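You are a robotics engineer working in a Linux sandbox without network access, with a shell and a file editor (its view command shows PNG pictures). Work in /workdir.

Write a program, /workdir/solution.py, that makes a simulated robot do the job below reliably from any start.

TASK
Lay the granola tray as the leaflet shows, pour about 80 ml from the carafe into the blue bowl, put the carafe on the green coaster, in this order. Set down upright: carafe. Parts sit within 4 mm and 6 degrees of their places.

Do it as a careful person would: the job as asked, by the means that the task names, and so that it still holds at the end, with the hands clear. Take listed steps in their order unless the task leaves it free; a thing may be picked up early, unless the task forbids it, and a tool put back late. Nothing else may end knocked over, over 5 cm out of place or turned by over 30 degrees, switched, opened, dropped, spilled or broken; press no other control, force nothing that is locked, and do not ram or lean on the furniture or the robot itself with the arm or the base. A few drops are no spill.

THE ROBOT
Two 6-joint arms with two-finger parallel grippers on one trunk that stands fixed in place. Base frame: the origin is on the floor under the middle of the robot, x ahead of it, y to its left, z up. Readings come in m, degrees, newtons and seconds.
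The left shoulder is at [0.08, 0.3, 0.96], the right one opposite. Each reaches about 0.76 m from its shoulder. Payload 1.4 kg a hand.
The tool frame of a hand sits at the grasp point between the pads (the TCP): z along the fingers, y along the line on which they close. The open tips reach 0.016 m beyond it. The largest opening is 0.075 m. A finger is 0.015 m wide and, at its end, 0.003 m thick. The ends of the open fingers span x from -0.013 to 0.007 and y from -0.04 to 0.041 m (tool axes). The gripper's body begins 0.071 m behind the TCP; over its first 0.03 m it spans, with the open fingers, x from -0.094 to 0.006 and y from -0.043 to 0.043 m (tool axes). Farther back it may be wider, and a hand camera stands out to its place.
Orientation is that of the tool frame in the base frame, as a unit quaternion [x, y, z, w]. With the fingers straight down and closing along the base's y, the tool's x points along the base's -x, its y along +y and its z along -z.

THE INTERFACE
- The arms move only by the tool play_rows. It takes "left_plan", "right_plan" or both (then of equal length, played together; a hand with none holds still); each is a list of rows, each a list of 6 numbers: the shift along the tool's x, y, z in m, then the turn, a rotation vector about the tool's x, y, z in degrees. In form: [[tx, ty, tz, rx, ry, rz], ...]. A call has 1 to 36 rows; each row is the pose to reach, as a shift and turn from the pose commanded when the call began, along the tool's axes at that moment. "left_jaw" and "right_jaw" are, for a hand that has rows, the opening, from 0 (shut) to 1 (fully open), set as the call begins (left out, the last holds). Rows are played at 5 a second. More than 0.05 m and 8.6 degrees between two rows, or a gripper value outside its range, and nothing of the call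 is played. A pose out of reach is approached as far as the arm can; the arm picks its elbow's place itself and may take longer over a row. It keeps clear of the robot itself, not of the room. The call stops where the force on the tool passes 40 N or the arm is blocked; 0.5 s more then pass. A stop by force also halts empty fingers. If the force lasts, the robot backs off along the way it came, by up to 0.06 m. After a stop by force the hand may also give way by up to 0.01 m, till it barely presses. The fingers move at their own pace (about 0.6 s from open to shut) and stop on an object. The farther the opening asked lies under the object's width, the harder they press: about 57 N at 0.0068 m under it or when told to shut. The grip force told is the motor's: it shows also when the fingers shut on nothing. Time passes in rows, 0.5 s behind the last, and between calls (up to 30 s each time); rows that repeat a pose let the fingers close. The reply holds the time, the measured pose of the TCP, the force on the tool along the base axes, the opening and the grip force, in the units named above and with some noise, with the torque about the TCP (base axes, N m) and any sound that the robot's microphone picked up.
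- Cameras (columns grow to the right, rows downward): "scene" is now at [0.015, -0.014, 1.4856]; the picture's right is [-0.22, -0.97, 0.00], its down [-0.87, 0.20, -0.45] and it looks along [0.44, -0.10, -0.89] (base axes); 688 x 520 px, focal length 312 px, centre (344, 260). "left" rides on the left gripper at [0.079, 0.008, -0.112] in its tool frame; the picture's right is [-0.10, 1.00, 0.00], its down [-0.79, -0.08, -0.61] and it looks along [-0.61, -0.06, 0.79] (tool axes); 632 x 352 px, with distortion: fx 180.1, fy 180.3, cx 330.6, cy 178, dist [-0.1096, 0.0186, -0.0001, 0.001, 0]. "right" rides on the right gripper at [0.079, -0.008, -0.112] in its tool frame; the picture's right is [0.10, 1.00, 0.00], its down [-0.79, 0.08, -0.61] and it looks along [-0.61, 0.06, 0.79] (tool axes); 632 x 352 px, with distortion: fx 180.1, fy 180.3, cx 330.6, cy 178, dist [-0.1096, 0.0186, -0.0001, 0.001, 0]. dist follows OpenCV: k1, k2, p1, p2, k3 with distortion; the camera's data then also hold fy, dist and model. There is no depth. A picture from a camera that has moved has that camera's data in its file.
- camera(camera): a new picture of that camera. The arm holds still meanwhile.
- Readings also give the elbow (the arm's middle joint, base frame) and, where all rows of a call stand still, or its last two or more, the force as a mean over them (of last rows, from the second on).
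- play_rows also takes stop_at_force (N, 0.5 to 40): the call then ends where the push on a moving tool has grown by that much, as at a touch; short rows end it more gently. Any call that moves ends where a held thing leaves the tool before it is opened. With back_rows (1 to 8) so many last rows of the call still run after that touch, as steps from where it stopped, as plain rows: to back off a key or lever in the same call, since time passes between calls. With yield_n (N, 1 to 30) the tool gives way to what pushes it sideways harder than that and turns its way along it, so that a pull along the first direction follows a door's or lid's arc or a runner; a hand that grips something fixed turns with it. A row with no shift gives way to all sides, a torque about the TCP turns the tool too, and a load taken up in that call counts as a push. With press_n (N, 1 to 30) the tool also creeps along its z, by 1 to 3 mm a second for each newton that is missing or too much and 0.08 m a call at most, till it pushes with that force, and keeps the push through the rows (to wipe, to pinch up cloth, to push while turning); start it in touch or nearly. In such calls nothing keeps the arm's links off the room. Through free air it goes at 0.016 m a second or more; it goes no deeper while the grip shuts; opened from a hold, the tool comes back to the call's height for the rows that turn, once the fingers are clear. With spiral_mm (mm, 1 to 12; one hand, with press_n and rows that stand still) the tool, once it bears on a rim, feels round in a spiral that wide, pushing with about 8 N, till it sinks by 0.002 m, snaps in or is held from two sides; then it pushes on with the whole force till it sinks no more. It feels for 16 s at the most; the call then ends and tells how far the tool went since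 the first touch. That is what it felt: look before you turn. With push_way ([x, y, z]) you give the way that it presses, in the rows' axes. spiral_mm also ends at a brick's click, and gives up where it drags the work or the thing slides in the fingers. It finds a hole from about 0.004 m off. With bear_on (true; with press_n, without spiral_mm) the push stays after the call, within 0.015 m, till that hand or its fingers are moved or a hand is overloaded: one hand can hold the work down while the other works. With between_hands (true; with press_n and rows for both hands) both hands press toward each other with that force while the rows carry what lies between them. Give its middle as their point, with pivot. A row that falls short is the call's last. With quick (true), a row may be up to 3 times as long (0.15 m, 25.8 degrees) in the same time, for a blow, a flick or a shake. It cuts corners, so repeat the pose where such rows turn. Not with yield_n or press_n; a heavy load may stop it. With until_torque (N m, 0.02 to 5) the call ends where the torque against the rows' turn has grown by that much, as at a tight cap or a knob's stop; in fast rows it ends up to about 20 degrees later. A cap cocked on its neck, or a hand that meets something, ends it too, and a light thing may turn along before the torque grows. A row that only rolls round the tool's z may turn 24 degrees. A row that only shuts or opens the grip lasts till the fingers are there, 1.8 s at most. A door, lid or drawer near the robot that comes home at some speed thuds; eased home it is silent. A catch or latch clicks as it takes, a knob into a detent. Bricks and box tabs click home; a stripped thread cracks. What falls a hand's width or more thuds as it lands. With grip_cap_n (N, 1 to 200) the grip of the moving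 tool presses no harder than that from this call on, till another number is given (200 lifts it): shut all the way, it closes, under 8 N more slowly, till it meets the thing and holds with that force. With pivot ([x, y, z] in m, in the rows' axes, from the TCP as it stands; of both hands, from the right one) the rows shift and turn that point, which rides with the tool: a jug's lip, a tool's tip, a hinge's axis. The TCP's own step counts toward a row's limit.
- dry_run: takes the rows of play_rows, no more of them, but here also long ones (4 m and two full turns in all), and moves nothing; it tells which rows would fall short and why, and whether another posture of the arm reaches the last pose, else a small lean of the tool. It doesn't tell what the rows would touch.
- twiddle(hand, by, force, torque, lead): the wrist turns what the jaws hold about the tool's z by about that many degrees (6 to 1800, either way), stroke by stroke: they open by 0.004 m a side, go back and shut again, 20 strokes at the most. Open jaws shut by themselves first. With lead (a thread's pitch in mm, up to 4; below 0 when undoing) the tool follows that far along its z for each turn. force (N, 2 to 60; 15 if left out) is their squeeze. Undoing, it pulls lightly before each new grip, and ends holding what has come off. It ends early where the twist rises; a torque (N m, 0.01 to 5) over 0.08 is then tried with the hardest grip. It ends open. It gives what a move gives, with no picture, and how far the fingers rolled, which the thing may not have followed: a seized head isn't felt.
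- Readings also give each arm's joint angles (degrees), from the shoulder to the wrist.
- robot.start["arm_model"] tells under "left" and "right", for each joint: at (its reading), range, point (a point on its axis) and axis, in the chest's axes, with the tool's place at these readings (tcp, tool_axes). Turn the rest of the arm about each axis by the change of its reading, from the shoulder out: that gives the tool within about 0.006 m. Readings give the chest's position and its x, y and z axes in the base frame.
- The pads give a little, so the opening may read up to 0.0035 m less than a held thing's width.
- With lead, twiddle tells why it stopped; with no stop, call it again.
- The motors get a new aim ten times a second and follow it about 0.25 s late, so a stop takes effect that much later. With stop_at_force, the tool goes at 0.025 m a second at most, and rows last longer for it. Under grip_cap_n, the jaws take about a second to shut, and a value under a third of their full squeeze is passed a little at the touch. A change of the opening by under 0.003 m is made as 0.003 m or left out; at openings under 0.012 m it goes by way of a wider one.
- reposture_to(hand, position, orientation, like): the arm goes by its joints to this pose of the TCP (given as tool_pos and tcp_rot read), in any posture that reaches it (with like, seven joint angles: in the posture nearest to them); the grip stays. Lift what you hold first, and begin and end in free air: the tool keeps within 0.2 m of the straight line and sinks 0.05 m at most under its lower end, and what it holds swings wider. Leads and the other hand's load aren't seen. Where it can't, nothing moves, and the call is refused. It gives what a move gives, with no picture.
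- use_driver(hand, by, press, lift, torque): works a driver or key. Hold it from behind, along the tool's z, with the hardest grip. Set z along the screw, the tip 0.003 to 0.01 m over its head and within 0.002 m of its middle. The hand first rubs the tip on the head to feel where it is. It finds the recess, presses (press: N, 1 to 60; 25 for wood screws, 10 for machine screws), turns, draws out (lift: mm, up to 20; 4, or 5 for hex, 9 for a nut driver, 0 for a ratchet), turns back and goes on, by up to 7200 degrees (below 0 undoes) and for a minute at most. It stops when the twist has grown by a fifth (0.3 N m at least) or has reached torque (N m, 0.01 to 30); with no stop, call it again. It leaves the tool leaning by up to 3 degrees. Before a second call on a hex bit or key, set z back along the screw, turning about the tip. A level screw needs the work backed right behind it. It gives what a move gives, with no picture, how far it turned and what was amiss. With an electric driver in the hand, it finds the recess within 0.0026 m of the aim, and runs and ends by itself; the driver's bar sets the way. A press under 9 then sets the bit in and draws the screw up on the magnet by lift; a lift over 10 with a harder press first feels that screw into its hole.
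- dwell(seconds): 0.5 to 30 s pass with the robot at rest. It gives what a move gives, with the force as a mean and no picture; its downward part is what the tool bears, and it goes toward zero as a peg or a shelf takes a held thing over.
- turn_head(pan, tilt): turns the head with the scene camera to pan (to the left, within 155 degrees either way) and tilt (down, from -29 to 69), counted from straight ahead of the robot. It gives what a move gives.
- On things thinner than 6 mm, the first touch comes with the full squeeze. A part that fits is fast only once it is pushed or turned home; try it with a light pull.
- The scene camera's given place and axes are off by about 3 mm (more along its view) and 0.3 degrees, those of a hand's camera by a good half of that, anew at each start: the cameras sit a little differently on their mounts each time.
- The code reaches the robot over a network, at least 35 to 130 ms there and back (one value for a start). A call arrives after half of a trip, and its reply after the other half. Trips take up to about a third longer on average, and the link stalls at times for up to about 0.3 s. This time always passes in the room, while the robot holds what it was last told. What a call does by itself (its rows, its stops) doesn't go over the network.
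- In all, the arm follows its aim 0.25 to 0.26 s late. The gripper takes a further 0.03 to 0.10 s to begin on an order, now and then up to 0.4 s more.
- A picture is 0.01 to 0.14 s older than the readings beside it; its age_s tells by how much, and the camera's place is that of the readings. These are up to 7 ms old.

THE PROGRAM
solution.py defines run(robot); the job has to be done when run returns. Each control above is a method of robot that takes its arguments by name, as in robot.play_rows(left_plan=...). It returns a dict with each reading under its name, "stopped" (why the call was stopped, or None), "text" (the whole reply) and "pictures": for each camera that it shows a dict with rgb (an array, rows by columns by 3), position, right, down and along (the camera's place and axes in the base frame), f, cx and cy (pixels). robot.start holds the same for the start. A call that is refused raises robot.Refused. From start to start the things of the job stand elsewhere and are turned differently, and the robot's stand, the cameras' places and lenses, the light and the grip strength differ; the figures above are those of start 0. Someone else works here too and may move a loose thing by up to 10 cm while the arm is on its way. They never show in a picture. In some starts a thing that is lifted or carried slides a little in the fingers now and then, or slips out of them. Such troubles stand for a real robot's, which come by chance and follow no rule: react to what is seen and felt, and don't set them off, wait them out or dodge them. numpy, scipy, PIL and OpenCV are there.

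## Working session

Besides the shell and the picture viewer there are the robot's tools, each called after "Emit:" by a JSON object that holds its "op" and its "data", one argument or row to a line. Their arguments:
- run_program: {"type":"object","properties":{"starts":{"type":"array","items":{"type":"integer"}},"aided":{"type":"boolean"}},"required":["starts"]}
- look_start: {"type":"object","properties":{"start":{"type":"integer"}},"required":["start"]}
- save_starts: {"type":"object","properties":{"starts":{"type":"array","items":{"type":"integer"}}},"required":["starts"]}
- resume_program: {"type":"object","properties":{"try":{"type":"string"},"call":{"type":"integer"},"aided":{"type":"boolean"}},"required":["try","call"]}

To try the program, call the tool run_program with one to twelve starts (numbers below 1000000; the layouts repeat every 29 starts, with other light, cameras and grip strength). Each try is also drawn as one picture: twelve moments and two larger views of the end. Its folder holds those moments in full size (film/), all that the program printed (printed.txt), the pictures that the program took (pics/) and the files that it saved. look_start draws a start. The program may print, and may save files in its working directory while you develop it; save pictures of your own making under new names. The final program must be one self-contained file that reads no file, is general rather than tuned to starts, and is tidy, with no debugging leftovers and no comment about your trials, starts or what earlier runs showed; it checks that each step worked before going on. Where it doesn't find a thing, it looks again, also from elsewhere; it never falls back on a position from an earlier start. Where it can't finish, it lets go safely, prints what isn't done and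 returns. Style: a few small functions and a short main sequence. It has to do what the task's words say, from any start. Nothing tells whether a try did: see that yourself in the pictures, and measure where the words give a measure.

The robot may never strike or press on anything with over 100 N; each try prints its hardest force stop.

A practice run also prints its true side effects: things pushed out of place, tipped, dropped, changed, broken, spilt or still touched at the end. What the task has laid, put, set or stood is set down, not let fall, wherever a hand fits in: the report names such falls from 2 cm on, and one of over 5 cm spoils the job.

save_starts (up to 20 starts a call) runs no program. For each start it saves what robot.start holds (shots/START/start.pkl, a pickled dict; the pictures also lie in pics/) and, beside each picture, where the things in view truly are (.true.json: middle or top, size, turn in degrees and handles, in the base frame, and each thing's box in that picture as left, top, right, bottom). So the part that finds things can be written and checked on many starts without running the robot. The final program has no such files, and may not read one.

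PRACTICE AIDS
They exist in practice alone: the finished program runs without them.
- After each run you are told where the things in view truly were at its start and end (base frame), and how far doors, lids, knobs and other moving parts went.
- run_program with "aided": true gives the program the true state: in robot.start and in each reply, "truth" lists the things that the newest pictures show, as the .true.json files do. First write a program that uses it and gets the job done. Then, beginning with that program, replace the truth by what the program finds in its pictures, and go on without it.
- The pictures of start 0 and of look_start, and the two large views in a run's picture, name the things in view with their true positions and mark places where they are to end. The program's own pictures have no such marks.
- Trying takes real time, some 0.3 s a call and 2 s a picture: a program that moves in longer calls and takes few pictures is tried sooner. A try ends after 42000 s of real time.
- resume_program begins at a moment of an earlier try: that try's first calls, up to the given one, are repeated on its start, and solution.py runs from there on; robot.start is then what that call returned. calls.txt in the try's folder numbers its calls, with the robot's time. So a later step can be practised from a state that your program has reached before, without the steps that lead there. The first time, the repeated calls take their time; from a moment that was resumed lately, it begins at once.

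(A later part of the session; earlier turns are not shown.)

```bash
cd /workdir/dev; cat parts/60_table.py parts/70_handle.py
```

```text
# ---------------------------------------------------------------- the table

ROUGH, NUDGED, DRAGGED = spread(10, 2, 1, 6), spread(1.5, 0.2, 0.2, 1), spread(1.5, 0, 0, 0.5)
WIDE_STANCES = (36, 0, 360), (48, 35, 310), (40, -35, 320)
STEEP_STANCES = (18, 30, 230), (18, -30, 230)
CLOSE_STANCES = (18, 0, 220), (30, 60, 200), (30, -60, 200)


class Table:
    """The robot, and what it knows of the things before it."""

    def __init__(self, robot):
        self.robot, self.belief, self.arms = robot, Belief(), []
        self.arms += [Arm(robot, self.belief, side, self.arms) for side in ("left", "right")]
        self.head_error = self.belief.add(spread(3, 5, 0.3, 0.3))
        self.things = [Thing(self.belief, kind) for kind in (TRAY, LEAFLET, BOWL, SPOON, POT, CARAFE, *[CLUSTER] * 3)]
        self.tray, self.leaflet, self.bowl, self.spoon, self.pot, self.carafe, *self.clusters = self.things
        self.first_level, self.poured = None, 0

    def others(self, thing=None):
        return [other for other in self.things if other is not thing and other.anchor is not None]

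    def laid(self):
        return [thing for thing in self.things if thing.holder is self.tray]

    def obstacles(self, but=None):
        """Points on the other things. The carafe also has to keep out of the bowl's mouth."""
        mouth = carry(self.bowl.pose(), lathe((45, 47), (30, 47), (15, 47))) if but is self.carafe else np.zeros((0, 3))
        return np.vstack([mouth] + [other.points() for other in self.others(but)])

    def over_tray(self, points):
        return (np.abs(carry(inv(self.tray.pose()), points)[..., :2]) < (0.15, 0.115)).all(-1)

    def over_bowl(self, points):
        return norm((points - self.bowl.pose()[:3, 3])[..., :2], axis=-1) < 58 * MM

    def see(self, view, thing):
        """Fits a thing to a picture, as far as the things before it let it show."""
        if not thing.kind.outlines:
            return None
        eye = view.pose()[:3, 3]
        nearer = [other for other in self.others(thing) if other.kind.grips is not None and
                  (thing is self.tray or other.distance(eye) < thing.distance(eye))]
        hidden = view.covered([outline for other in nearer for outline in other.pieces()])
        if thing.kind is CLUSTER and self.over_bowl(thing.pose()[:3, 3]):
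            wall = view.covered(self.bowl.pieces()) & ~view.covered([carry(self.bowl.pose(), lathe((57, 48)))])
            hidden = wall | view.covered([other.points() for other in self.others(thing) if other.kind is CLUSTER])
        elif thing.kind is CLUSTER and self.over_tray(thing.points()).any():
            return view.without(hidden).fit(thing, least=0.6) or view.speckled().without(hidden).fit(thing) or None
        return view.without(hidden).fit(thing)

    def spot(self, view, thing, doubt):
        """Fits a thing where it is believed to be, and failing that with more doubt."""
        seen = self.see(view, thing)
        if seen is False:
            thing.loosen(doubt)
            seen = self.see(view, thing)
        return seen

    def bearings(self, view, but=None):
        """Fits the tray, and the bowl once it stands on it. Tells whether the tray was seen."""
        seen = self.see(view, self.tray)
        if self.bowl in self.laid() and self.bowl is not but:
            self.see(view, self.bowl)
        return seen

    def head_view(self, pan, tilt):
        for arm in self.arms:
            self.park(arm)
        self.robot.turn_head(pan=pan, tilt=tilt)
        picture = self.robot.camera(camera="scene")["pictures"]["scene"]
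        return View(picture, self.belief, lambda state: camera_pose(picture) @ as_pose(state[self.head_error]),
                    self.head_error)

    def hand_view(self, arm, point, stance):
        self.travel(arm, viewpoint(arm, point, stance, self.obstacles()))
        return arm.look()

    def travel(self, arm, tool):
        arm.glide(*route(arm, tool, gripper(arm.opening), self.obstacles()), pace=35 * MM)

    def park(self, arm):
        if norm(arm.joints - arm.parking) > rad(12):
            self.travel(arm, arm.pose(joints=arm.parking))

    def take_turn(self, arm):
        """Gets the other arm out of the way. An arm's first turn begins with some looks at the tray."""
        for other in self.arms:
            if other is not arm:
                self.park(other)
        if not arm.calibrated:
            views = (self.hand_view(arm, self.tray.pose()[:3, 3], stance) for stance in WIDE_STANCES)
            arm.calibrated = sum(bool(self.see(view, self.tray)) for view in views) > 1
        if not arm.calibrated:
            raise Trouble(f"the {arm.side} hand does not see the tray")


def stayed(table, view, thing):
    """Whether the tray or a cluster in the bowl is where it was. The other things are sought anew."""
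    if thing.anchor is None:
        return False
    snug = thing.kind is CLUSTER and table.over_bowl(thing.pose()[:3, 3])
    return (thing is table.tray or snug) and table.see(view, thing)


def seek(table, view, cast, thing, known):
    """Searches a picture for a thing, near its last place if it has one and apart from the known things."""
    kind, loose, new = thing.kind, thing.kind.grips is not None, thing.anchor is None
    spots = area(0.15, 0.95, -0.8, 0.7, START_HEIGHT if loose else TABLE)
    near = {"cluster": table.bowl, "pot": table.spoon, "carafe": table.pot}.get(kind.name) if new else thing
    away = norm(spots - near.pose()[:3, 3], axis=2) if near in table.others() else np.full(spots.shape[:2], 0.2)
    favour = 0.1 * (away < 15 * MM) * (kind is CLUSTER) - (away > 0.3)
    if loose:
        x, y, _ = np.moveaxis(carry(inv(table.leaflet.pose()), spots), -1, 0)
        favour -= (x > -0.02) & (np.abs(y) < 0.3)
        favour -= sum(0.15 * (norm((spots - blank)[..., :2], axis=2) < 15 * MM) for blank in thing.blanks)
        spots[table.over_tray(spots), Z] = TABLE + FLOOR + 2 * MM
    small = [piece for other in known if other.kind in (SPOON, POT, CLUSTER) for piece in other.pieces()]
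    hidden = cv2.dilate(view.covered(small).astype(np.uint8), np.ones((3, 3))) > 0
    on_wood = kind is CLUSTER and table.over_tray(spots) & ~table.over_bowl(spots)
    score, at = search(view.without(hidden), kind, cast, spots, favour - on_wood)
    if score < kind.least and kind is CLUSTER:
        close = on_wood & (norm(spots - view.pose()[:3, 3], axis=2) < 0.27)
        patches = view.speckled().without(hidden | view.covered(table.bowl.pieces()))
        score, at = search(patches, kind, cast, spots, np.where(close, favour + 0.12 * (thing.origin is not None), -1))
    if score < kind.least:
        return False
    untouched = new or thing.origin is None and thing.distance(at[:3, 3]) < 15 * MM
    thing.put(at, spread(12, 0, 0, 4) if not loose else spread(10, 0.7, 0.3, 6) if untouched else ROUGH)
    table.see(view, thing)
    return True


def hand_views(table, thing, stances, first=None):
    """Pictures of a thing from those stances that the hands can take, by the given or else the nearer hand first."""
    point, arms = thing.pose()[:3, 3], sorted(table.arms, key=lambda arm: (arm is not first, thing.distance(arm.base)))
    for arm, stance in itertools.product(arms, stances):
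        with suppress(Trouble):
            table.take_turn(arm)
            yield table.hand_view(arm, point, stance)


def lookouts(table, missing):
    """Pictures from the head, then from the hands: over what is still missing, over the tray and all about."""
    if missing[0].kind is CLUSTER and missing[0].origin is not None and missing[0].holder is None:
        yield from itertools.islice(hand_views(table, missing[0], CLOSE_STANCES), 3)
    for pan, tilt in ((0, 62), (-20, 54), (20, 54)):
        yield table.head_view(pan, tilt)
    for thing in (missing[0], table.tray):
        if thing in table.others():
            yield from hand_views(table, thing, CLOSE_STANCES)
    for arm in table.arms if table.tray in table.others() else ():
        table.take_turn(arm)
        for share, turn in itertools.product((1.3, 0.4), (25, -25)):
            yield table.hand_view(arm, np.array([0.52, share * arm.base[Y], TABLE]), (30, turn, 340))


def survey(table, needed):
    """Finds the things that are not laid yet, and looks from elsewhere until it has those of the needed kind."""
    known, missing = table.laid(), [needed]
    for view in lookouts(table, missing):
        top = view.pixels(area(0.25, 0.75, -0.7, 0.55, TABLE))
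        cast = np.median(view.sample(view.tone, top)[view.sample(view.free, top) > 0.99], 0)
        for thing in table.things:
            if thing not in known and (stayed(table, view, thing) or seek(table, view, cast, thing, known)):
                known.append(thing)
            if thing.anchor is None and thing.kind in (TRAY, LEAFLET, BOWL):
                break
        missing[:] = [thing for thing in table.things
                      if thing not in known and (thing.kind in (TRAY, needed.kind) or thing.anchor is None)]
        if not missing:
            return
    raise Trouble("not found: " + ", ".join(thing.kind.name for thing in missing))


# ---------------------------------------------------------------- handling

def hand_with(arm, thing):
    return gripper(arm.opening) + [carry(thing.within(arm), thing.kind.solid)]


def holds(arm, thing):
    return arm.opening > 1.5 * MM and abs(arm.opening - thing.kind.width) < 9 * MM


def bear(arm, thing, less=0.0):
    """Makes up for the thing's weight from the next move on."""
    arm.load = (thing.kind.weight - less) * thing.within(arm) @ np.r_[thing.kind.solid.mean(0), 1]


def check_hold(table, arm, thing):
    """Looks how the thing lies in the fingers, and gives the picture."""
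    view = arm.look()
    thing.loosen(spread(*thing.kind.play))
    if table.spot(view, thing, spread(5, 8, 10, 10)) is False or not holds(arm, thing):
        raise Trouble(f"the {thing.kind.name} is no longer seen in the fingers")
    return view


def approach(table, arm, thing, grip):
    """Brings the open fingers round a thing, in steps with a look before each."""
    kind = thing.kind
    table.take_turn(arm)
    arm.jaw(kind.opening + 10 * MM)
    table.travel(arm, hover(thing.pose() @ grip))
    for share, opening in ((0.5, kind.opening + 10 * MM), (0, kind.opening)):
        view = arm.look()
        table.bearings(view, but=thing)
        if table.spot(view, thing, ROUGH * share) is False and (share or kind is not CLUSTER):
            raise Trouble(f"the {kind.name} is not where it was")
        arm.jaw(opening)
        arm.move(hover(thing.pose() @ grip, share))
        arm.settle(hover(thing.pose() @ grip, share), spread(1.5, 2, 2.5, 2.5))
    table.see(arm.look(), thing)
    arm.settle(thing.pose() @ grip, spread(1.5, 1.2, 2.5, 2.5))


def pick(table, arm, thing, grip):
    kind = thing.kind
    thing.blanks.append(thing.pose()[:3, 3])
    approach(table, arm, thing, shift(z=-2 * MM * thing.fumbled) @ grip)
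    thing.origin = thing.pose()
    arm.jaw(0, grip_cap_n=kind.squeeze)
    if not holds(arm, thing):
        raise Trouble(f"the fingers missed the {kind.name}")
    thing.blanks.clear()
    thing.loosen(spread(*kind.play) * (1.3, 1.3, 0.2, 1, 1, 1.3))
    table.see(arm.look(), thing)
    thing.put(thing.pose(), spread(*kind.play), arm)
    bear(arm, thing)
    thing.fumbled = True
    arm.move(shift(z=25 * MM) @ arm.pose(), pace=12 * MM)
    check_hold(table, arm, thing)
    thing.fumbled = False


def bring(table, arm, thing, at):
    held, pieces = thing.within(arm), hand_with(arm, thing)
    tool = at @ inv(held)
    tool[Z, 3] += lift_over(tool[None], pieces, table.obstacles(thing), 8 * MM)[0]
    arm.glide(*route(arm, tool, pieces, table.obstacles(thing), held), pace=18 * MM)


def withdraw(arm):
    for pace in (12 * MM, 20 * MM):
        with suppress(Trouble):
            arm.move(hover(arm.pose(), 0.5), pace=pace)


def release(arm, thing, height, support):
    thing.put(levelled(thing.pose(), height), spread(2, 0.4, 0.5, 3), support)
    arm.let_loose(arm.opening + thing.kind.parting)
    withdraw(arm)


def look_over(table, arm, middle, looks=2, radius=0.1):
    """Looks down on what is laid round a thing. What should show there and does not counts as not laid."""
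    table.tray.loosen(DRAGGED)
    verdicts = {thing: [] for thing in table.laid() if thing.kind is not CLUSTER or not table.poured}
    for thing in verdicts:
        thing.loosen(NUDGED)
    for view in itertools.islice(hand_views(table, middle, STEEP_STANCES, arm), looks):
        if not table.spot(view, table.tray, 4 * DRAGGED):
            raise Trouble("the tray is not where it was")
        for thing, seen in verdicts.items():
            if thing is table.bowl or thing.distance(middle.pose()[:3, 3]) < radius:
                seen.append(table.spot(view, thing, 3 * NUDGED))
    for thing, seen in verdicts.items():
        if False in seen and True not in seen:
            print(f"the {thing.kind.name} is not where it was set down")
            thing.put(thing.pose(), ROUGH)


def set_down(table, arm, thing, place):
    """Sets the held thing on a place in the tray's frame, and looks where it has come to stand."""
    target = lambda height: shift(z=height) @ table.tray.pose() @ place
    bring(table, arm, thing, target(30 * MM))
    if not table.bearings(check_hold(table, arm, thing)):
        raise Trouble("the tray is not where it was")
    for height in (26 * MM, 9 * MM, 2 * MM):
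        arm.move(target(height) @ inv(thing.within(arm)), pace=10 * MM)
        view = arm.look()
        table.bearings(view)
        thing.loosen(0.3 * spread(*thing.kind.play))
        table.see(view, thing)
        tolerance = spread(1, min(height / MM, 3), 2, 1.2 if thing.kind is SPOON else 6)
        arm.settle(target(height), tolerance, thing.within(arm))
    release(arm, thing, target(0)[Z, 3], table.tray)
    look_over(table, arm, thing)


def shift_to(table, thing, place):
    """One leg of a thing's way to its place."""
    kind, goal = thing.kind, table.tray.pose() @ place
    cost, arm, grip, target = first_leg(table.arms, kind, [thing.pose(), goal], table.obstacles(thing))
    if cost > 4.5:
        rests = [table.tray.pose() @ rest for rest in kind.rests]
        cost, arm, grip, target = first_leg(table.arms, kind, [thing.pose(), *rests, goal], table.obstacles(thing))
    if cost == np.inf:
        raise Trouble(f"the {kind.name} is out of reach")
    place = inv(table.tray.pose()) @ target
    pick(table, arm, thing, grip)
    set_down(table, arm, thing, place)


def let_go(table, thing):
    """After a trouble: puts back what a hand still holds, and lifts the open hands."""
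    for arm in table.arms:
        if thing.holder is arm:
            if holds(arm, thing):
                bring(table, arm, thing, shift(z=20 * MM) @ thing.origin)
                with suppress(Trouble):
                    arm.move(thing.origin @ inv(thing.within(arm)), pace=8 * MM)
            thing.put(levelled(thing.pose(), START_HEIGHT), ROUGH)
        if arm.load.any() or arm.opening < thing.kind.opening - 3 * MM:
            arm.let_loose(thing.kind.opening)
        if arm.pose()[Z, 3] < TABLE + 0.12:
            withdraw(arm)
    if thing in table.others():
        thing.put(thing.pose(), ROUGH)


def persist(table, thing, step, done):
    """Repeats a step with a thing until it is done, each time after a look at the table."""
    for _ in range(9):
        if done():
            return
        try:
            if thing.holder in table.arms:
                let_go(table, thing)
            survey(table, thing)
            step()
        except Trouble as trouble:
            print(f"{trouble}; looking again")
            with suppress(Trouble):
                let_go(table, thing)
    raise Trouble(f"it did not work with the {thing.kind.name}")


def in_place(table, thing, place, tolerance):
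    """Whether a thing is laid within a tolerance in mm and, unless it is round, about as many degrees."""
    if thing not in table.laid():
        return False
    way = gap(place, thing.within(table.tray))
    return norm(way[:2]) < tolerance * MM and (thing.kind.headings is None or abs(deg(way[5])) < 1.2 * tolerance)


def lay(table, thing, place, tolerance):
    persist(table, thing, lambda: shift_to(table, thing, place), lambda: in_place(table, thing, place, tolerance))
```

```bash
cd /workdir/dev; cat parts/80_pour.py parts/90_main.py; cat cp0.py cp3.py; cat short.txt | tail -60
```

```text
# ---------------------------------------------------------------- pouring

PORTION, NEAR_ENOUGH, ML_PER_METRE = 80, 7, 1780
# The level of the milk that stays in the carafe, against the tilt that it has had.
LEVELS, TILTS = MM * np.array([10, 14.5, 21.5, 31, 42.5, 54, 64, 71, 79]), rad([96, 92, 88, 84, 79.3, 75, 71, 67, 61])
HEIGHTS = MM * np.arange(10, 96, 0.5)


def milk_line(view, carafe):
    """For each height in the carafe, how much of an edge runs level round its near side and its far side."""
    at = carafe.pose()
    eye, up = (inv(at) @ view.pose())[:3, 3], at[Z, :3]
    arcs = np.arctan2(eye[Y], eye[X]) + rad(np.linspace((-55, 130), (55, 230), 30).T.ravel())
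    radius = np.interp(HEIGHTS, MM * np.array([75, 95]), MM * np.array([24, 18]))[:, None]
    x, y = radius * np.cos(arcs), radius * np.sin(arcs)
    surfaces = np.stack([x, y, HEIGHTS[:, None] - (up[X] * x + up[Y] * y) / up[Z]], -1)
    below, above = (view.sample(view.tone, view.pixels(carry(at @ shift(z=z), surfaces))) for z in (-MM, MM))
    step = uniform_filter1d((above - below).reshape(-1, 2, 30, 3), 11, axis=2) * (1, 2, 2)
    near, far = np.tanh(norm(step, axis=3) / 0.12).mean(2).T
    return near, np.where(HEIGHTS < eye @ up / up[Z] - 8 * MM, far, near)


def milk_level(lines, low, high):
    """The height between two bounds where the pictures show the surface. Below it the near side is plain."""
    near, far = gaussian_filter1d(np.mean(lines, 0), 1, axis=1)
    clutter = np.r_[np.zeros(8), np.cumsum(np.maximum(near - 0.3, 0))[:-8]] / 20
    scores = (near + far - clutter) * (low < HEIGHTS) * (HEIGHTS < high)
    return HEIGHTS[scores.argmax()]


def tip(table, arm, plan, tilt, speed):
    """Tilts the carafe about its lip, as low over the bowl as it can go; the speed is in degrees a second."""
    carafe, start = table.carafe, slant(table.carafe.pose())
    tilts = np.linspace(start, tilt, int(5 * abs(deg(tilt - start)) / speed) + 2)
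    tools = tipped(table.bowl.pose(), *plan, tilts) @ inv(carafe.within(arm))
    lift = lift_over(tools, hand_with(arm, carafe), table.obstacles(carafe), 10 * MM)
    arm.follow(arm.joints_for(shift(z=maximum_filter1d(lift, 3)) @ tools))


def look_while_tipped(table, arm, plan, tilt):
    tip(table, arm, plan, rad(tilt), 22)
    view = check_hold(table, arm, table.carafe)
    table.bearings(view)
    return view


def gauge(table, arm, plan, tilts):
    """Looks at the milk from some tilts short of pouring."""
    return [milk_line(look_while_tipped(table, arm, plan, tilt), table.carafe) for tilt in tilts]


def pour(table, arm):
    """Tilts the carafe as far as leaves the right level in it, reads the level, and tops up if need be."""
    carafe, extra = table.carafe, 0
    _, *plan = pour_plan(arm, inv(carafe.within(arm)), table.bowl.pose(), table.obstacles(carafe))
    lines = [milk_line(arm.look(), carafe)]
    bring(table, arm, carafe, tipped(table.bowl.pose(), *plan, 0))
    level = milk_level(lines + gauge(table, arm, plan, [2]), 0 if table.first_level else 45 * MM, 1)
    table.first_level = table.first_level or level
    goal = table.first_level - PORTION / ML_PER_METRE
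    for short in (13 * MM, 0, 0, 0):
        table.poured = (table.first_level - level) * ML_PER_METRE
        if table.poured > PORTION - NEAR_ENOUGH:
            return
        tilt = min(np.interp(goal + short, LEVELS, TILTS) + extra, rad(96))
        look_while_tipped(table, arm, plan, 45)
        tip(table, arm, plan, tilt, 8)
        table.robot.dwell(seconds=3)
        bear(arm, carafe, less=0.01 * PORTION)
        table.see(arm.look(), table.tray)
        level = milk_level(gauge(table, arm, plan, [10, 0]), 0, level + 3 * MM)
        extra = tilt - np.interp(level, LEVELS, TILTS)
    table.poured = (table.first_level - level) * ML_PER_METRE


def serve(table):
    """Takes the carafe with a grip that suits the bowl and the coaster too, pours, and sets it down."""
    carafe, obstacles, options = table.carafe, table.obstacles(table.carafe), []
    for arm in table.arms:
        takes, sides = grip_costs(arm, CARAFE, carafe.pose(), obstacles, True)
        leaves, ends = grip_costs(arm, CARAFE, table.tray.pose() @ COASTER, obstacles, False)
        pours = [pour_plan(arm, grip, table.bowl.pose(), obstacles)[0] for grip in CARAFE.grips]
        options += zip(takes + pours + leaves, itertools.repeat(arm), CARAFE.grips, sides, ends)
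    cost, arm, grip, side, end = min(options, key=lambda option: option[0])
    if carafe.holder is None and (cost > 12 or carafe.origin is not None):
        return shift_to(table, carafe, CARAFE.rests[0])
    carafe.put(carafe.pose() @ side, ROUGH)
    pick(table, arm, carafe, grip)
    pour(table, arm)
    set_down(table, arm, carafe, COASTER @ end)


# ---------------------------------------------------------------- the job

def lay_out(table, parts, tolerance):
    """Lays parts in their order, until the cameras of both hands show them all in place."""
    def astray():
        return [(thing, place) for thing, place in parts
                if not in_place(table, thing, place, 4 if thing is table.bowl else tolerance)]

    for _ in range(4 * len(parts)):
        if not astray():
            look_over(table, None, table.bowl, looks=4, radius=0.2)
            if not astray():
                return
        lay(table, *astray()[0], 2.4)
    raise Trouble("the parts do not stay in their places")


def lay_tray(table):
    survey(table, table.bowl)
    granola = [(table.bowl, BOWL_PLACE), *zip(table.clusters, cluster_places(table.arms, table.tray.pose()))]
    lay_out(table, granola, 2.7)
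    lay_out(table, [*granola, (table.spoon, SPOON_PLACE), (table.pot, POT_PLACE)], 3.2)


def pour_milk(table):
    persist(table, table.carafe, lambda: serve(table), lambda: table.poured > PORTION - NEAR_ENOUGH)
    print(f"{table.poured:.0f} ml poured")


def leave_carafe(table):
    lay(table, table.carafe, COASTER, 3.3)


def stand_back(table):
    """Sets down what is still held, and takes the empty hands away."""
    for thing in table.things:
        if thing.holder in table.arms:
            with suppress(Trouble):
                let_go(table, thing)
    for arm in table.arms:
        if not arm.load.any():
            with suppress(Trouble):
                table.park(arm)


def run(robot):
    table = Table(robot)
    steps = [("lay the tray", lay_tray), ("pour the milk", pour_milk), ("put the carafe on the coaster", leave_carafe)]
    try:
        while steps:
            steps[0][1](table)
            steps.pop(0)
    except (Trouble, robot.Refused) as trouble:
        print(f"Not done: {', '.join(name for name, _ in steps)} ({trouble})")
    stand_back(table)
"""collects every hand picture with a carafe fit, with the true pose in the belief's frame"""
from an import *
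out=[]
for d in sorted(glob.glob(f'/workdir/runs/{sys.argv[1]}*')):
    L,F,E=load(d.split('/')[-1]+'/')
    for f in F:
        if f['name']!='carafe' or L[f['call']][1]['camera']=='scene': continue
        e=err(L,f)
        if e is None: continue
        side=L[f['call']][1]['camera']; s=int(side=='right'); p=L[f['call']][2]['pictures'][side]
        T0=[t for t in L[0][2]['truth'] if 'bamboo' in t['name']][0]; R=f['tray']@inv(spin(Z,rad(T0['yaw'])))
        ev=[x for x in E if x[0]<f['call'] and x[1] in('pick','pour','set_down','release','look_over')][-1][1]
        out.append(dict(run=d.split('start')[-1],call=f['call'],pic=p,cam=f['cam'],pose=f['pose'],err=e[0],tilt=e[3],held=f['held'],tool=f['tools'][s],opening=f['snap']['arms'][s][1],ev=ev))
pickle.dump(out,open('/tmp/car.pkl','wb'))
for r in sorted({o['run'] for o in out}):
    print(r,' '.join('%s%d:%.1f/%.1f/%.0f'%(o['ev'][:2],o['call'],o['err'][:2]@((o['pose']-o['cam'])[:2,3])/norm((o['pose']-o['cam'])[:2,3]),o['err'][2],deg(slant(o['pose']))-o['tilt']) for o in out if o['run']==r and o['held']))
"""re-runs the carafe's fits of each logged try with other outlines; the camera stays as logged"""
from cp1 import *
import sol
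VIEWS={}
def view(o,B):
    k=o['run'],o['call']
    if k not in VIEWS: VIEWS[k]=View(o['pic'],B,lambda s:o['cam'],np.zeros(0,int),[carry(o['tool'],q) for q in gripper(o['opening'])[:5]])
    v=VIEWS[k]; v.belief=B; return v
def track(os,start,play=(1.1,.4,.5,0),rng=None):
    """os: the held fits of one hold"""
    B=Belief(); th=Thing(B,CARAFE); out=[]; cam=None
    for o in os:
        if cam is None: th.put(start,spread(2,2,1.5,0))
        else: th.anchor=o['cam']@inv(cam)@th.anchor; th.loosen(spread(*play))
        cam=o['cam']; v=view(o,B); ok=v.fit(th); P=th.pose(); e=(mid('carafe',P)-mid('carafe',true_pose(o)))*1e3
        d=(P-cam)[:3,3]; d-=P[:3,2]*(d@P[:3,2]); d/=norm(d); side=np.cross(P[:3,2],d)
        out.append(dict(o=o,P=P,ok=ok,rad=e@d,ax=e@P[:3,2],lat=e@side,tilt=deg(slant(P))-o['tilt'],inhand=inv(cam)@P))
    return out
def holds_():
    H=[]
    for o in C:
        if not o['held']: 
            if H and H[-1]: H.append([])
            continue
        if not H: H.append([])
        if H[-1] and H[-1][-1]['call']==o['call']: continue
        H[-1].append(o)
    return [h for h in H if len(h)>3]
def test(name,outlines,play=(1.1,.4,.5,0),verbose=False,offs=(-2.5,0,2.5)):
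    CARAFE.outlines=outlines; R=[]; jumps=[]; tj=[]
    for h in holds_():
        for dz in offs:
            r=track(h,shift(z=dz*MM)@true_pose(h[0]),play); R+=r[1:]
            g=[x for x in r if x['o']['ev']=='pour' and x['o']['tilt']<6]
            if len(g)>1: jumps+=[1e3*(inv(g[0]['inhand'])@x['inhand'])[2,3] for x in g[1:]]
            if verbose and dz==offs[0]: print(h[0]['run'],' '.join('%.0f/%.1f%s'%(x['rad'],x['ax'],'' if x['ok'] else '!') for x in r))
    st=lambda k,R=R:'%s %.1f+-%.1f'%(k,np.mean([x[k] for x in R]),np.std([x[k] for x in R]))
    print(name,st('rad'),st('ax'),st('lat'),st('tilt',[x for x in R if x['o']['tilt']>6]),'set-down',st('rad',[x for x in R if x['o']['ev']=='set_down']),'fails',sum(not x['ok'] for x in R),'axial change between gauges %.2f+-%.2f max %.1f'%(np.mean(jumps),np.std(jumps),np.abs(jumps).max()))
OLD=CARAFE.outlines
def model(r=25.8,foot=((23.5,.5),(25.5,2.5)),milk=(24,4.8),step=ANY_EDGE,lip=(18.7,111.3),rough=.6,top=74,lr=.2):
    return [Outline(lathe(lip),DARK_LINE,lr*MM),Outline(lathe(*foot,(r,8),(r,top+2)),ANY_EDGE,rough*MM,top=top*MM),Outline(lathe(milk,(milk[0],20)),step,top=(milk[1]+.7)*MM)]
if __name__=='__main__':
    test('old',OLD,verbose=True); test('new',model(),verbose=True); test('dark',model(step=(.3,0,0)))
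import sys; sys.path.insert(0,'/workdir/dev')
import importlib.util
spec=importlib.util.spec_from_file_location('mytrace','/workdir/dev/spy.py'); tr=importlib.util.module_from_spec(spec); spec.loader.exec_module(tr)
from sol import *
S=tr.sol
def run(robot): tr.go(robot,main)
def main(robot):
    t=S.Table(robot); S.survey(t,t.bowl); S.lay(t,t.bowl,S.BOWL_PLACE,4); S.pour_milk(t); S.leave_carafe(t)
```

```bash
cd /workdir/dev; ls -la /tmp/car.pkl; ls /workdir/runs | tail -15; ls /workdir/runs/038_start*/ | head -20; cat cp1.py; cat pt.py; cat lu3.py; cat an.py; nproc
```

```text
-rw-r--r-- 1 agent agent 169794717 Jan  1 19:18 /tmp/car.pkl
037_start112
037_start114
037_start116
038_start105
038_start111
038_start112
038_start113
038_start114
038_start116
038_start118
038_start34
038_start37
038_start39
038_start40
038_start41
/workdir/runs/038_start105/:
calls.txt
film
film.png
fits.0.part
log.0.part
log.1.part
marks.pkl
pics
printed.txt
solution.py

/workdir/runs/038_start111/:
calls.txt
film
film.png
fits.0.part
log.0.part
log.1.part
marks.pkl
from an import *
C=pickle.load(open('/tmp/car.pkl','rb')); ims=[]; S=7
def true_pose(o):
    P=o['pose']; c=mid('carafe',P)-o['err']*MM; R=P.copy() if o['tilt']>1 else np.eye(4); R[:3,3]=0
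    return shift(*c)@R@shift(z=-.056)
def rect(o,P):
    v=View(o['pic'],Belief(),lambda s:o['cam'],[]); eye=(inv(P)@o['cam'])[:3,3]; a=np.arctan2(eye[1],eye[0])
    u,z=np.meshgrid(np.arange(-32,32,1/S),np.arange(122,-16,-1/S)); W=carry(P@spin(Z,a),MM*np.dstack([0*u,u,z]))
    im=cv2.remap(v.rgb[...,::-1],v.pixels(W).astype(np.float32),None,cv2.INTER_CUBIC); im=(255*(im/np.percentile(im,99)).clip(0,1)**1.0).astype(np.uint8).copy()
    for h in range(0,121,10): cv2.putText(im,str(h),(0,int((122-h)*S)+4),0,.35,(0,0,255),1); im[int((122-h)*S),30::14]=(0,0,255)
    for x in (-26,-20,0,20,26): im[::10,int((x+32)*S)]=(0,0,255)
    cv2.putText(im,'%s %d D%.0f h%.0f'%(o['run'],o['call'],norm(eye[:2])*1e3,eye[2]*1e3),(40,15),0,.6,(255,0,0),2); return im
if __name__=='__main__':
    for r in sorted({o['run'] for o in C})[:8]:
        os=[o for o in C if o['run']==r and o['ev']=='pour' and o['tilt']<=1]; o=os[-1]; ims.append(rect(o,true_pose(o)))
    cv2.imwrite('a.png',U.mont(ims,4,1))
"""per pour: planned, believed and true tilt, and the level after it"""
from an import *
from lu3 import gauges
for run in sys.argv[1:]:
    for d in sorted(glob.glob(f'/workdir/runs/{run}*')):
        L,F,E=load(d.split('/')[-1]+'/'); side=[r[0] for c,n,r in E if n=='pour'][0]; s=int(side=='right')
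        pr=[l.split()[1:] for l in open(d+'/printed.txt') if l.startswith('levels')]; dw=[i for i,x in enumerate(L) if x[0]=='dwell' and x[1]['seconds']==3]; out=[]
        for i,p in zip(dw,pr):
            f=[f for f in F if f['call']>i][0]; held=[g for g in F if g['call']<i and g['name']=='carafe'][-1]
            H=inv(held['tools'][s])@held['pose']; P=f['tools'][s]@H
            R=pose(Rotation.from_quat(L[i][2][side+'_tcp_rot']),(0,0,0))
            if not out: H0=H; 
            out.append('plan %.1f bel %.1f read %.1f true %d lvl %.1f'%(float(p[2]),deg(slant(P)),deg(slant(R@H0)),[t['tilt'] for t in L[i][2]['truth'] if t['name']=='carafe'][0],1e3*float(p[1])))
        print(d.split('/')[-1],' | '.join(out))
"""levels by the program's belief, by the true pose and by a fresh fit"""
from an import *
import lu
from lv2 import get
def fresh(L,c,t):
    p=dict(list(L[c][2]['pictures'].values())[0]); lu.pic=lambda d,n:(p,L[c][1]['camera']); return lu.fitted(0,0,t)[1:]
def gauges(L):
    cams=[i for i,x in enumerate(L) if x[0]=='camera']; dw=[i for i,x in enumerate(L) if x[0]=='dwell' and x[1]['seconds']==3]
    after=lambda i:int(np.searchsorted(cams,i)); return [[(cams[after(dw[0])-2],2)]]+[[(cams[after(i)+1],10),(cams[after(i)+2],0)] for i in dw]
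if __name__=='__main__':
  for run in sys.argv[1:]:
    for d in sorted(glob.glob(f'/workdir/runs/{run}*')):
        L,F,E=load(d.split('/')[-1]+'/'); a=[];b=[];e=[]
        for g in gauges(L):
            got=[get(L,F,c) for c,t in g]; a.append(milk_level([milk_line(v,th) for f,v,th in got],0,1)*1e3); e.append(err(L,got[-1][0])[0])
            b.append(milk_level([milk_line(*fresh(L,c,t)) for c,t in g],0,1)*1e3)
        print(d.split('/')[-1],'belief',np.array(a),'%.0f'%((a[0]-a[-1])*1.78),'fresh',np.array(b),'%.0f'%((b[0]-b[-1])*1.78),'err',*e)
"""an.py RUN [name] [from to]: list the fits; an.py RUN show call[:name] ...: draw them"""
import sys,pickle,glob; sys.path.insert(0,'/workdir/dev')
from sol import *
import util as U
from rec import fetch
np.set_printoptions(precision=1,suppress=True,linewidth=200)
TN={'tray':'bamboo','bowl':'bowl','cluster':'cluster','spoon':'spoon','pot':'syrup','carafe':'carafe'}
KS={K.name:K for K in (TRAY,BOWL,CLUSTER,SPOON,POT,CARAFE,LEAFLET)}
def load(run):
    d=(glob.glob(f'/workdir/runs/{run}') or sorted(glob.glob(f'/workdir/runs/{run}*')))[-1]; L=fetch(d,'log'); F,E=fetch(d,'fits')
    for f in F:
        while L[f['call']][0]!='camera': f['call']-=1
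    return L,F,E
def mid(name,T): return (T@[0,0,{'tray':.01,'bowl':.024,'cluster':.0115,'spoon':.011,'pot':.022,'carafe':.056}[name],1])[:3]
def err(L,f):
    tr=L[f['call']][2].get('truth'); 
    if not tr: return None
    T0=[t for t in tr+L[0][2]['truth'] if 'bamboo' in t['name']][0]; T0=shift(*T0['centre'][:2],.74)@spin(Z,rad(T0['yaw']))
    P=T0@inv(f['tray'])@f['pose'] if f['name']!='tray' else f['pose']; c=mid(f['name'],P); ts=[t for t in tr if TN[f['name']] in t['name'] and 'centre' in t]
    if not ts: return None
    t=min(ts,key=lambda t:norm(c-t['centre'])); return (c-t['centre'])*1e3,(deg(heading(P))-t['yaw']+180)%360-180,deg(slant(P)),t['tilt']
class Fake:
    def __init__(s,L,c): s.start=L[0][2]; s.r=L[c][2]
    def camera(s,camera): return s.r
    def turn_head(s,**k): pass
    def dwell(s,**k): pass
def restore(L,f):
    T=Table(Fake(L,f['call'])); n=f['snap']; who=T.arms+T.things; side=L[f['call']][1]['camera']
    for a,(q,o) in zip(T.arms,n['arms']): a.joints,a.opening=q,o
    for t,(a,h) in zip(T.things,n['things']): t.anchor,t.holder=a,None if h is None else who[h]
    if side!='scene': a=T.arms[side=='right']; a.note=lambda r:0; a.lash=np.zeros(6)
    T.belief.mean=n['mean'].copy(); T.park=lambda a:0; v=T.head_view(0,0) if side=='scene' else T.arms[side=='right'].look()
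    T.belief.mean,T.belief.cov=n['mean'].copy(),n['cov'].astype(float)
    return T,v,T.things[n['i']]
def refit(L,f):
    T,v,th=restore(L,f); View.debug=None; ok=T.see(v,th)
    return dict(f,ok=ok,pose=th.pose(),cam=v.pose(),tray=T.tray.pose(),debug=View.debug)
def picture(L,f,S=2,crop=True):
    p=list(L[f['call']][2]['pictures'].values())[0]; v=View(p,Belief(),lambda s:f['cam'],[]); im=U.big(p,S,0.75); K=KS[f['name']]
    for T,col in ((f['before'],(0,0,255)),(f['pose'],(255,0,0))):
        uv=np.vstack([v.pixels(v.silhouette(carry(T,o.points),f['cam'])[0]) for o in K.outlines]); U.dots(im,uv,S,col,1)
    d=f['debug']
    if d: r=d['rows']; U.dots(im,r[d['good']>.3,5:7],S,(0,255,255),1); U.dots(im,r[(d['good']<=.3)&(r[:,7]>.3),5:7],S,(255,0,255),1)
    if crop and len(uv):
        c=(uv.min(0)+uv.max(0))/2; h=min(max(np.ptp(uv,axis=0).max()/2+20,40),200)*S
        im=cv2.resize(cv2.getRectSubPix(im,(int(2*h),int(2*h)),tuple((c+.5)*S)),(400,400),interpolation=cv2.INTER_AREA)
    cv2.putText(im,'%d %s %s'%(f['call'],f['name'],f['ok']),(5,20),0,.6,(255,255,255),2); return im
if __name__=='__main__':
    L,F,E=load(sys.argv[1]); a=sys.argv[2:]; again=lambda f:f
    if a and a[0]=='re': a=a[1:]; again=lambda f:refit(L,f)
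    if a and a[0] in('show','full'):
        ims=[]; import os; os.system('rm -f /workdir/dev/a.png')
        for x in a[1:]:
            c,_,n=x.partition(':'); fs=[f for f in F if f['call']<=int(c) and (f['name']==n if n else f['name']!='tray')]
            ims+=[picture(L,again(fs[-1]),4,True) if a[0]=='show' else picture(L,again(fs[-1]),2,False)]
        cv2.imwrite('/workdir/dev/a.png',U.mont(ims,min(4,len(ims)) if a[0]=='show' else min(2,len(ims)),1 if a[0]=='show' or len(ims)==1 else .7)); sys.exit()
    names=a[0].split(',') if a else TN; lo,hi=(int(a[1]),int(a[2])) if len(a)>2 else (0,9999); out=[]
    for f in F:
        if f['name'] in names and lo<=f['call']<=hi:
            f=again(f); d=f['debug']; e=err(L,f)
            out.append((f['call'],'%d %s%s %s %s'%(f['call'],f['name'][:4],'*'*f['held'],'%d/%d'%(d['good'].sum(),len(d['good'])) if d else '-','' if f['ok'] else 'FAIL')+(' %s'%e[0]+(' y%.1f'%e[1] if f['name'] in('tray','spoon') else '')+(' t%.0f/%.0f'%e[2:] if max(e[2:])>1 else '') if e and (f['name']!='tray' or f['call']<8) else '')))
    out+=[(c+.5,'== %s %s'%(n,[x for x in r if isinstance(x,str)] if not isinstance(r,str) else r)) for c,n,r in E if lo<=c<=hi and n not in('lay','settle') and (n[:7]!='TROUBLE' or n[8:] not in('lay',))]
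    print(' | '.join(t for _,t in sorted(out,key=lambda x:x[0])).replace('| ==','\n=='))

def settles(E,lo=0,hi=9999):
    for c,n,r in E:
        if n=='settle' and lo<=c<=hi: print(c,r['side'][0],r['n'],np.r_[r['g0'][:3]*1e3,deg(r['g0'][3:])],'->',np.r_[r['g1'][:3]*1e3,deg(r['g1'][3:])])
2
```

```bash
cd /workdir/dev; grep -h levels /workdir/runs/038*/printed.txt | awk '{printf "%.1f %.1f %.1f | ", $2*1000,$3*1000,$4} END{print ""}'; python pt.py 038; cat t2.py; cat lu2.py lu.py lv2.py; cat ed.py
```

```text
67.5 33.5 82.1 | 67.5 23.5 86.7 | 81.0 61.5 76.8 | 81.0 35.5 86.8 | 85.5 60.5 75.2 | 85.5 41.0 82.9 | 78.5 52.0 77.8 | 78.5 34.0 85.0 | 70.0 44.0 81.1 | 70.0 23.5 88.9 | 74.0 49.0 79.5 | 74.0 29.5 87.4 | 81.5 54.0 76.7 | 81.5 37.5 83.4 | 74.5 47.0 79.3 | 74.5 30.5 86.3 | 77.0 47.0 78.3 | 77.0 33.5 84.3 | 75.5 45.5 78.9 | 75.5 30.0 84.9 | 77.5 50.0 78.2 | 77.5 33.0 85.0 | 78.5 48.5 77.8 | 78.5 33.5 83.7 | 
038_start105 plan 82.1 bel 82.5 read 80.3 true 82 lvl 33.5 | plan 86.7 bel 86.4 read 84.0 true 86 lvl 23.5
038_start111 plan 76.8 bel 45.6 read 45.2 true 74 lvl 61.5 | plan 86.8 bel 45.3 read 45.0 true 83 lvl 35.5
038_start112 plan 75.2 bel 75.0 read 74.1 true 73 lvl 60.5 | plan 82.9 bel 82.6 read 81.2 true 81 lvl 41.0
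038_start113 plan 77.8 bel 77.5 read 76.6 true 76 lvl 52.0 | plan 85.0 bel 84.4 read 83.6 true 83 lvl 34.0
038_start114 plan 81.1 bel 80.9 read 82.3 true 79 lvl 44.0 | plan 88.9 bel 88.5 read 89.7 true 86 lvl 23.5
038_start116 plan 79.5 bel 79.2 read 80.4 true 78 lvl 49.0 | plan 87.4 bel 87.0 read 88.3 true 85 lvl 29.5
038_start118 plan 76.7 bel 76.4 read 77.5 true 76 lvl 54.0 | plan 83.4 bel 82.8 read 83.6 true 82 lvl 37.5
038_start34 plan 79.3 bel 79.1 read 80.1 true 78 lvl 47.0 | plan 86.3 bel 85.7 read 86.4 true 85 lvl 30.5
038_start37 plan 78.3 bel 78.1 read 77.9 true 78 lvl 47.0 | plan 84.3 bel 83.5 read 83.0 true 83 lvl 33.5
038_start39 plan 78.9 bel 78.6 read 79.0 true 78 lvl 45.5 | plan 84.9 bel 84.5 read 84.6 true 83 lvl 30.0
038_start40 plan 78.2 bel 77.8 read 79.4 true 77 lvl 50.0 | plan 85.0 bel 84.7 read 85.7 true 84 lvl 33.0
038_start41 plan 77.8 bel 77.3 read 75.3 true 78 lvl 48.5 | plan 83.7 bel 83.0 read 81.1 true 83 lvl 33.5
from cp3 import *
o=(-1.2,0,1.2)
test('old',OLD,offs=o); test('new',model(),offs=o,verbose=True)
for h in holds_():
    r=track(h,true_pose(h[0])); print(h[0]['run'],'lat',' '.join('%.0f'%x['lat'] for x in r),'| logged',' '.join('%.0f'%(x['o']['err']@np.cross(x['P'][:3,2],(x['P']-x['o']['cam'])[:3,3])/.14) for x in r))
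"""independent ml for unaided tries"""
from lu import *
def gauges(d):
    calls=[l.split() for l in open(d+'/calls.txt') if l[0].isdigit()]; pics=sorted(int(f.split('/')[-1].split('_')[0]) for f in glob.glob(d+'/pics/*.png')); pics=[p for p in pics if p>0]
    cams=[i for i,c in enumerate(calls) if c[3]=='camera']; assert len(cams)==len(pics),(len(cams),len(pics))
    dw=[i for i,c in enumerate(calls) if c[3]=='dwell' and float(c[1])-float(calls[i-1][1])>2.8]
    after=lambda i:int(np.searchsorted(cams,i)); k=after(dw[0])
    return [[(pics[k-2],2)]]+[[(pics[after(i)+1],10),(pics[after(i)+2],0)] for i in dw]
if __name__=='__main__':
  for run in sys.argv[1:]:
    for d in sorted(glob.glob(f'/workdir/runs/{run}*')):
        G=gauges(d); lv=[1e3*milk_level([milk_line(*fitted(d,n,t)[1:]) for n,t in g],0,1) for g in G]
        print(d.split('/')[-1],[[n for n,t in g] for g in G],np.array(lv),'-> %.0f ml'%((lv[0]-lv[-1])*1.78),'| said',[l.strip() for l in open(d+'/printed.txt') if 'ml' in l])
"""lu.py RUN n n ..: levels in a try's own pictures, from a fresh fit of the carafe in the hand"""
from an import *
import json
from lv2 import cyl
def pic(d,n):
    f=glob.glob(f'{d}/pics/{int(n):03d}_*.png')[0]; p=json.load(open(f[:-3]+'json')); p['rgb']=cv2.imread(f)[...,::-1]; return p,'left' if 'left' in f else 'right'
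S0=pickle.load(open(glob.glob('/workdir/shots/*/start.pkl')[0],'rb'))
def mount(side): return inv(pose(Rotation.from_quat(S0[side+'_tcp_rot']),S0[side+'_tool_pos']))@camera_pose(S0['pictures'][side])
def fitted(d,n,tilt=0):
    p,side=pic(d,n); cam=camera_pose(p); tool=cam@inv(mount(side)); best=None
    for g in CARAFE.grips:
        B=Belief(); v=View(p,B,lambda s:cam,np.zeros(0,int),[carry(tool,q) for q in gripper(.051)[:5]]); th=Thing(B,CARAFE)
        th.put(tool@inv(g),spread(4,5,4,0)); View.debug=None
        for _ in range(3): ok=v.fit(th); th.loosen(spread(1.5,2,2,0))
        s=View.debug['good'].sum() if View.debug else 0
        if best is None or s>best[0]: best=s,v,th
    s,v,th=best; P=th.pose()
    # the true vertical: the carafe's axis, tipped back by the planned tilt
    way=P[:3,2]*(1,1,0); ax=np.cross(P[:3,2],tool[:3,0]*0+np.cross(tool[:3,1],P[:3,2])); 
    f=np.cross(tool[:3,1],P[:3,2]); f*=np.sign(f@tool[:3,2]); f/=norm(f); up=P[:3,2]*np.cos(rad(tilt))-f*np.sin(rad(tilt))
    R=pose(Rotation.align_vectors([[0,0,1]],[up])[0],(0,0,0)); v.pose_of=lambda s:R@cam; th.put(R@P,np.zeros(6)); return s,v,th
if __name__=='__main__':
    d=glob.glob(f'/workdir/runs/{sys.argv[1]}')[0]; ims=[]; 
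    for a in sys.argv[2:]:
        lines=[]
        for b in a.split('+'):
            n,_,t=b.partition(':'); s,v,th=fitted(d,n,float(t or 0)); im=cyl(v,th.pose()); line=milk_line(v,th); lines.append(line); pad=np.full((len(im),60,3),255,np.uint8)
            for h,x,y in zip(HEIGHTS,*line): cv2.circle(pad,(int(x*59),int((105-h*1e3)*5)),1,(0,0,0),-1); cv2.circle(pad,(int(y*59),int((105-h*1e3)*5)),1,(255,0,0),-1)
            cv2.putText(im,'%s %.1f'%(n,1e3*milk_level([line],0,1)),(60,15),0,.6,(255,0,0),2); ims.append(np.hstack([im,pad]))
        print(a,'%.0f'%s,1e3*milk_level(lines,0,1))
    cv2.imwrite('a.png',U.mont(ims,min(4,len(ims)),1))
from an import *
def cyl(v,P,S=5):
    eye,up=(inv(P)@v.pose())[:3,3],P[Z,:3]; H=MM*np.arange(105,-3,-1/S)
    arc=np.arctan2(eye[Y],eye[X])+rad(np.linspace(-80,80,40*S)); x,y=24.5*MM*np.cos(arc),24.5*MM*np.sin(arc)
    W=np.stack(np.broadcast_arrays(x,y,H[:,None]-(up[X]*x+up[Y]*y)/up[Z]),-1); uv=v.pixels(carry(P,W)).astype(np.float32)
    im=cv2.remap(v.rgb[...,::-1],uv,None,cv2.INTER_CUBIC); lo,hi=np.percentile(im,(1,99.5)); im=((im-lo)/(hi-lo)*255).clip(0,255).astype(np.uint8).copy()
    for h in range(0,101,10): cv2.putText(im,str(h),(0,int((105-h)*S)+4),0,.35,(0,0,255),1)
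    return im
def get(L,F,c):
    f=[f for f in F if f['call']<=c and f['name']=='carafe'][-1]; T,v,th=restore(L,f); T.see(v,th); return f,v,th
if __name__=='__main__':
    ims=[];raw=[]
    for a in sys.argv[1:]:
        run,cs=a.split(':'); L,F,E=load(run)
        for c in cs.split(','):
            f,v,th=get(L,F,int(c)); im=cyl(v,th.pose()); line=milk_line(v,th); pad=np.full((len(im),60,3),255,np.uint8)
            for h,s,t in zip(HEIGHTS,*line): cv2.circle(pad,(int(s*59),int((105-h*1e3)*5)),1,(0,0,0),-1); cv2.circle(pad,(int(t*59),int((105-h*1e3)*5)),1,(255,0,0),-1)
            cv2.putText(im,'%.1f'%(1e3*milk_level([line],0,1)),(130,15),0,.6,(255,0,0),2)
            cv2.putText(im,'%d %.0f'%(f['call'],deg(slant(th.pose()))),(40,15),0,.5,(0,0,255),2)
            ims.append(np.hstack([im,pad]))
    cv2.imwrite('a.png',U.mont(ims,min(7,len(ims)),1))
def sub(f,a,b):
    f='/workdir/dev/parts/'+f if '/' not in f else f
    import glob; f=glob.glob(f+'*')[0] if not f.endswith('.py') else f
    s=open(f).read(); assert s.count(a)==1,(f,a,s.count(a)); open(f,'w').write(s.replace(a,b))
```

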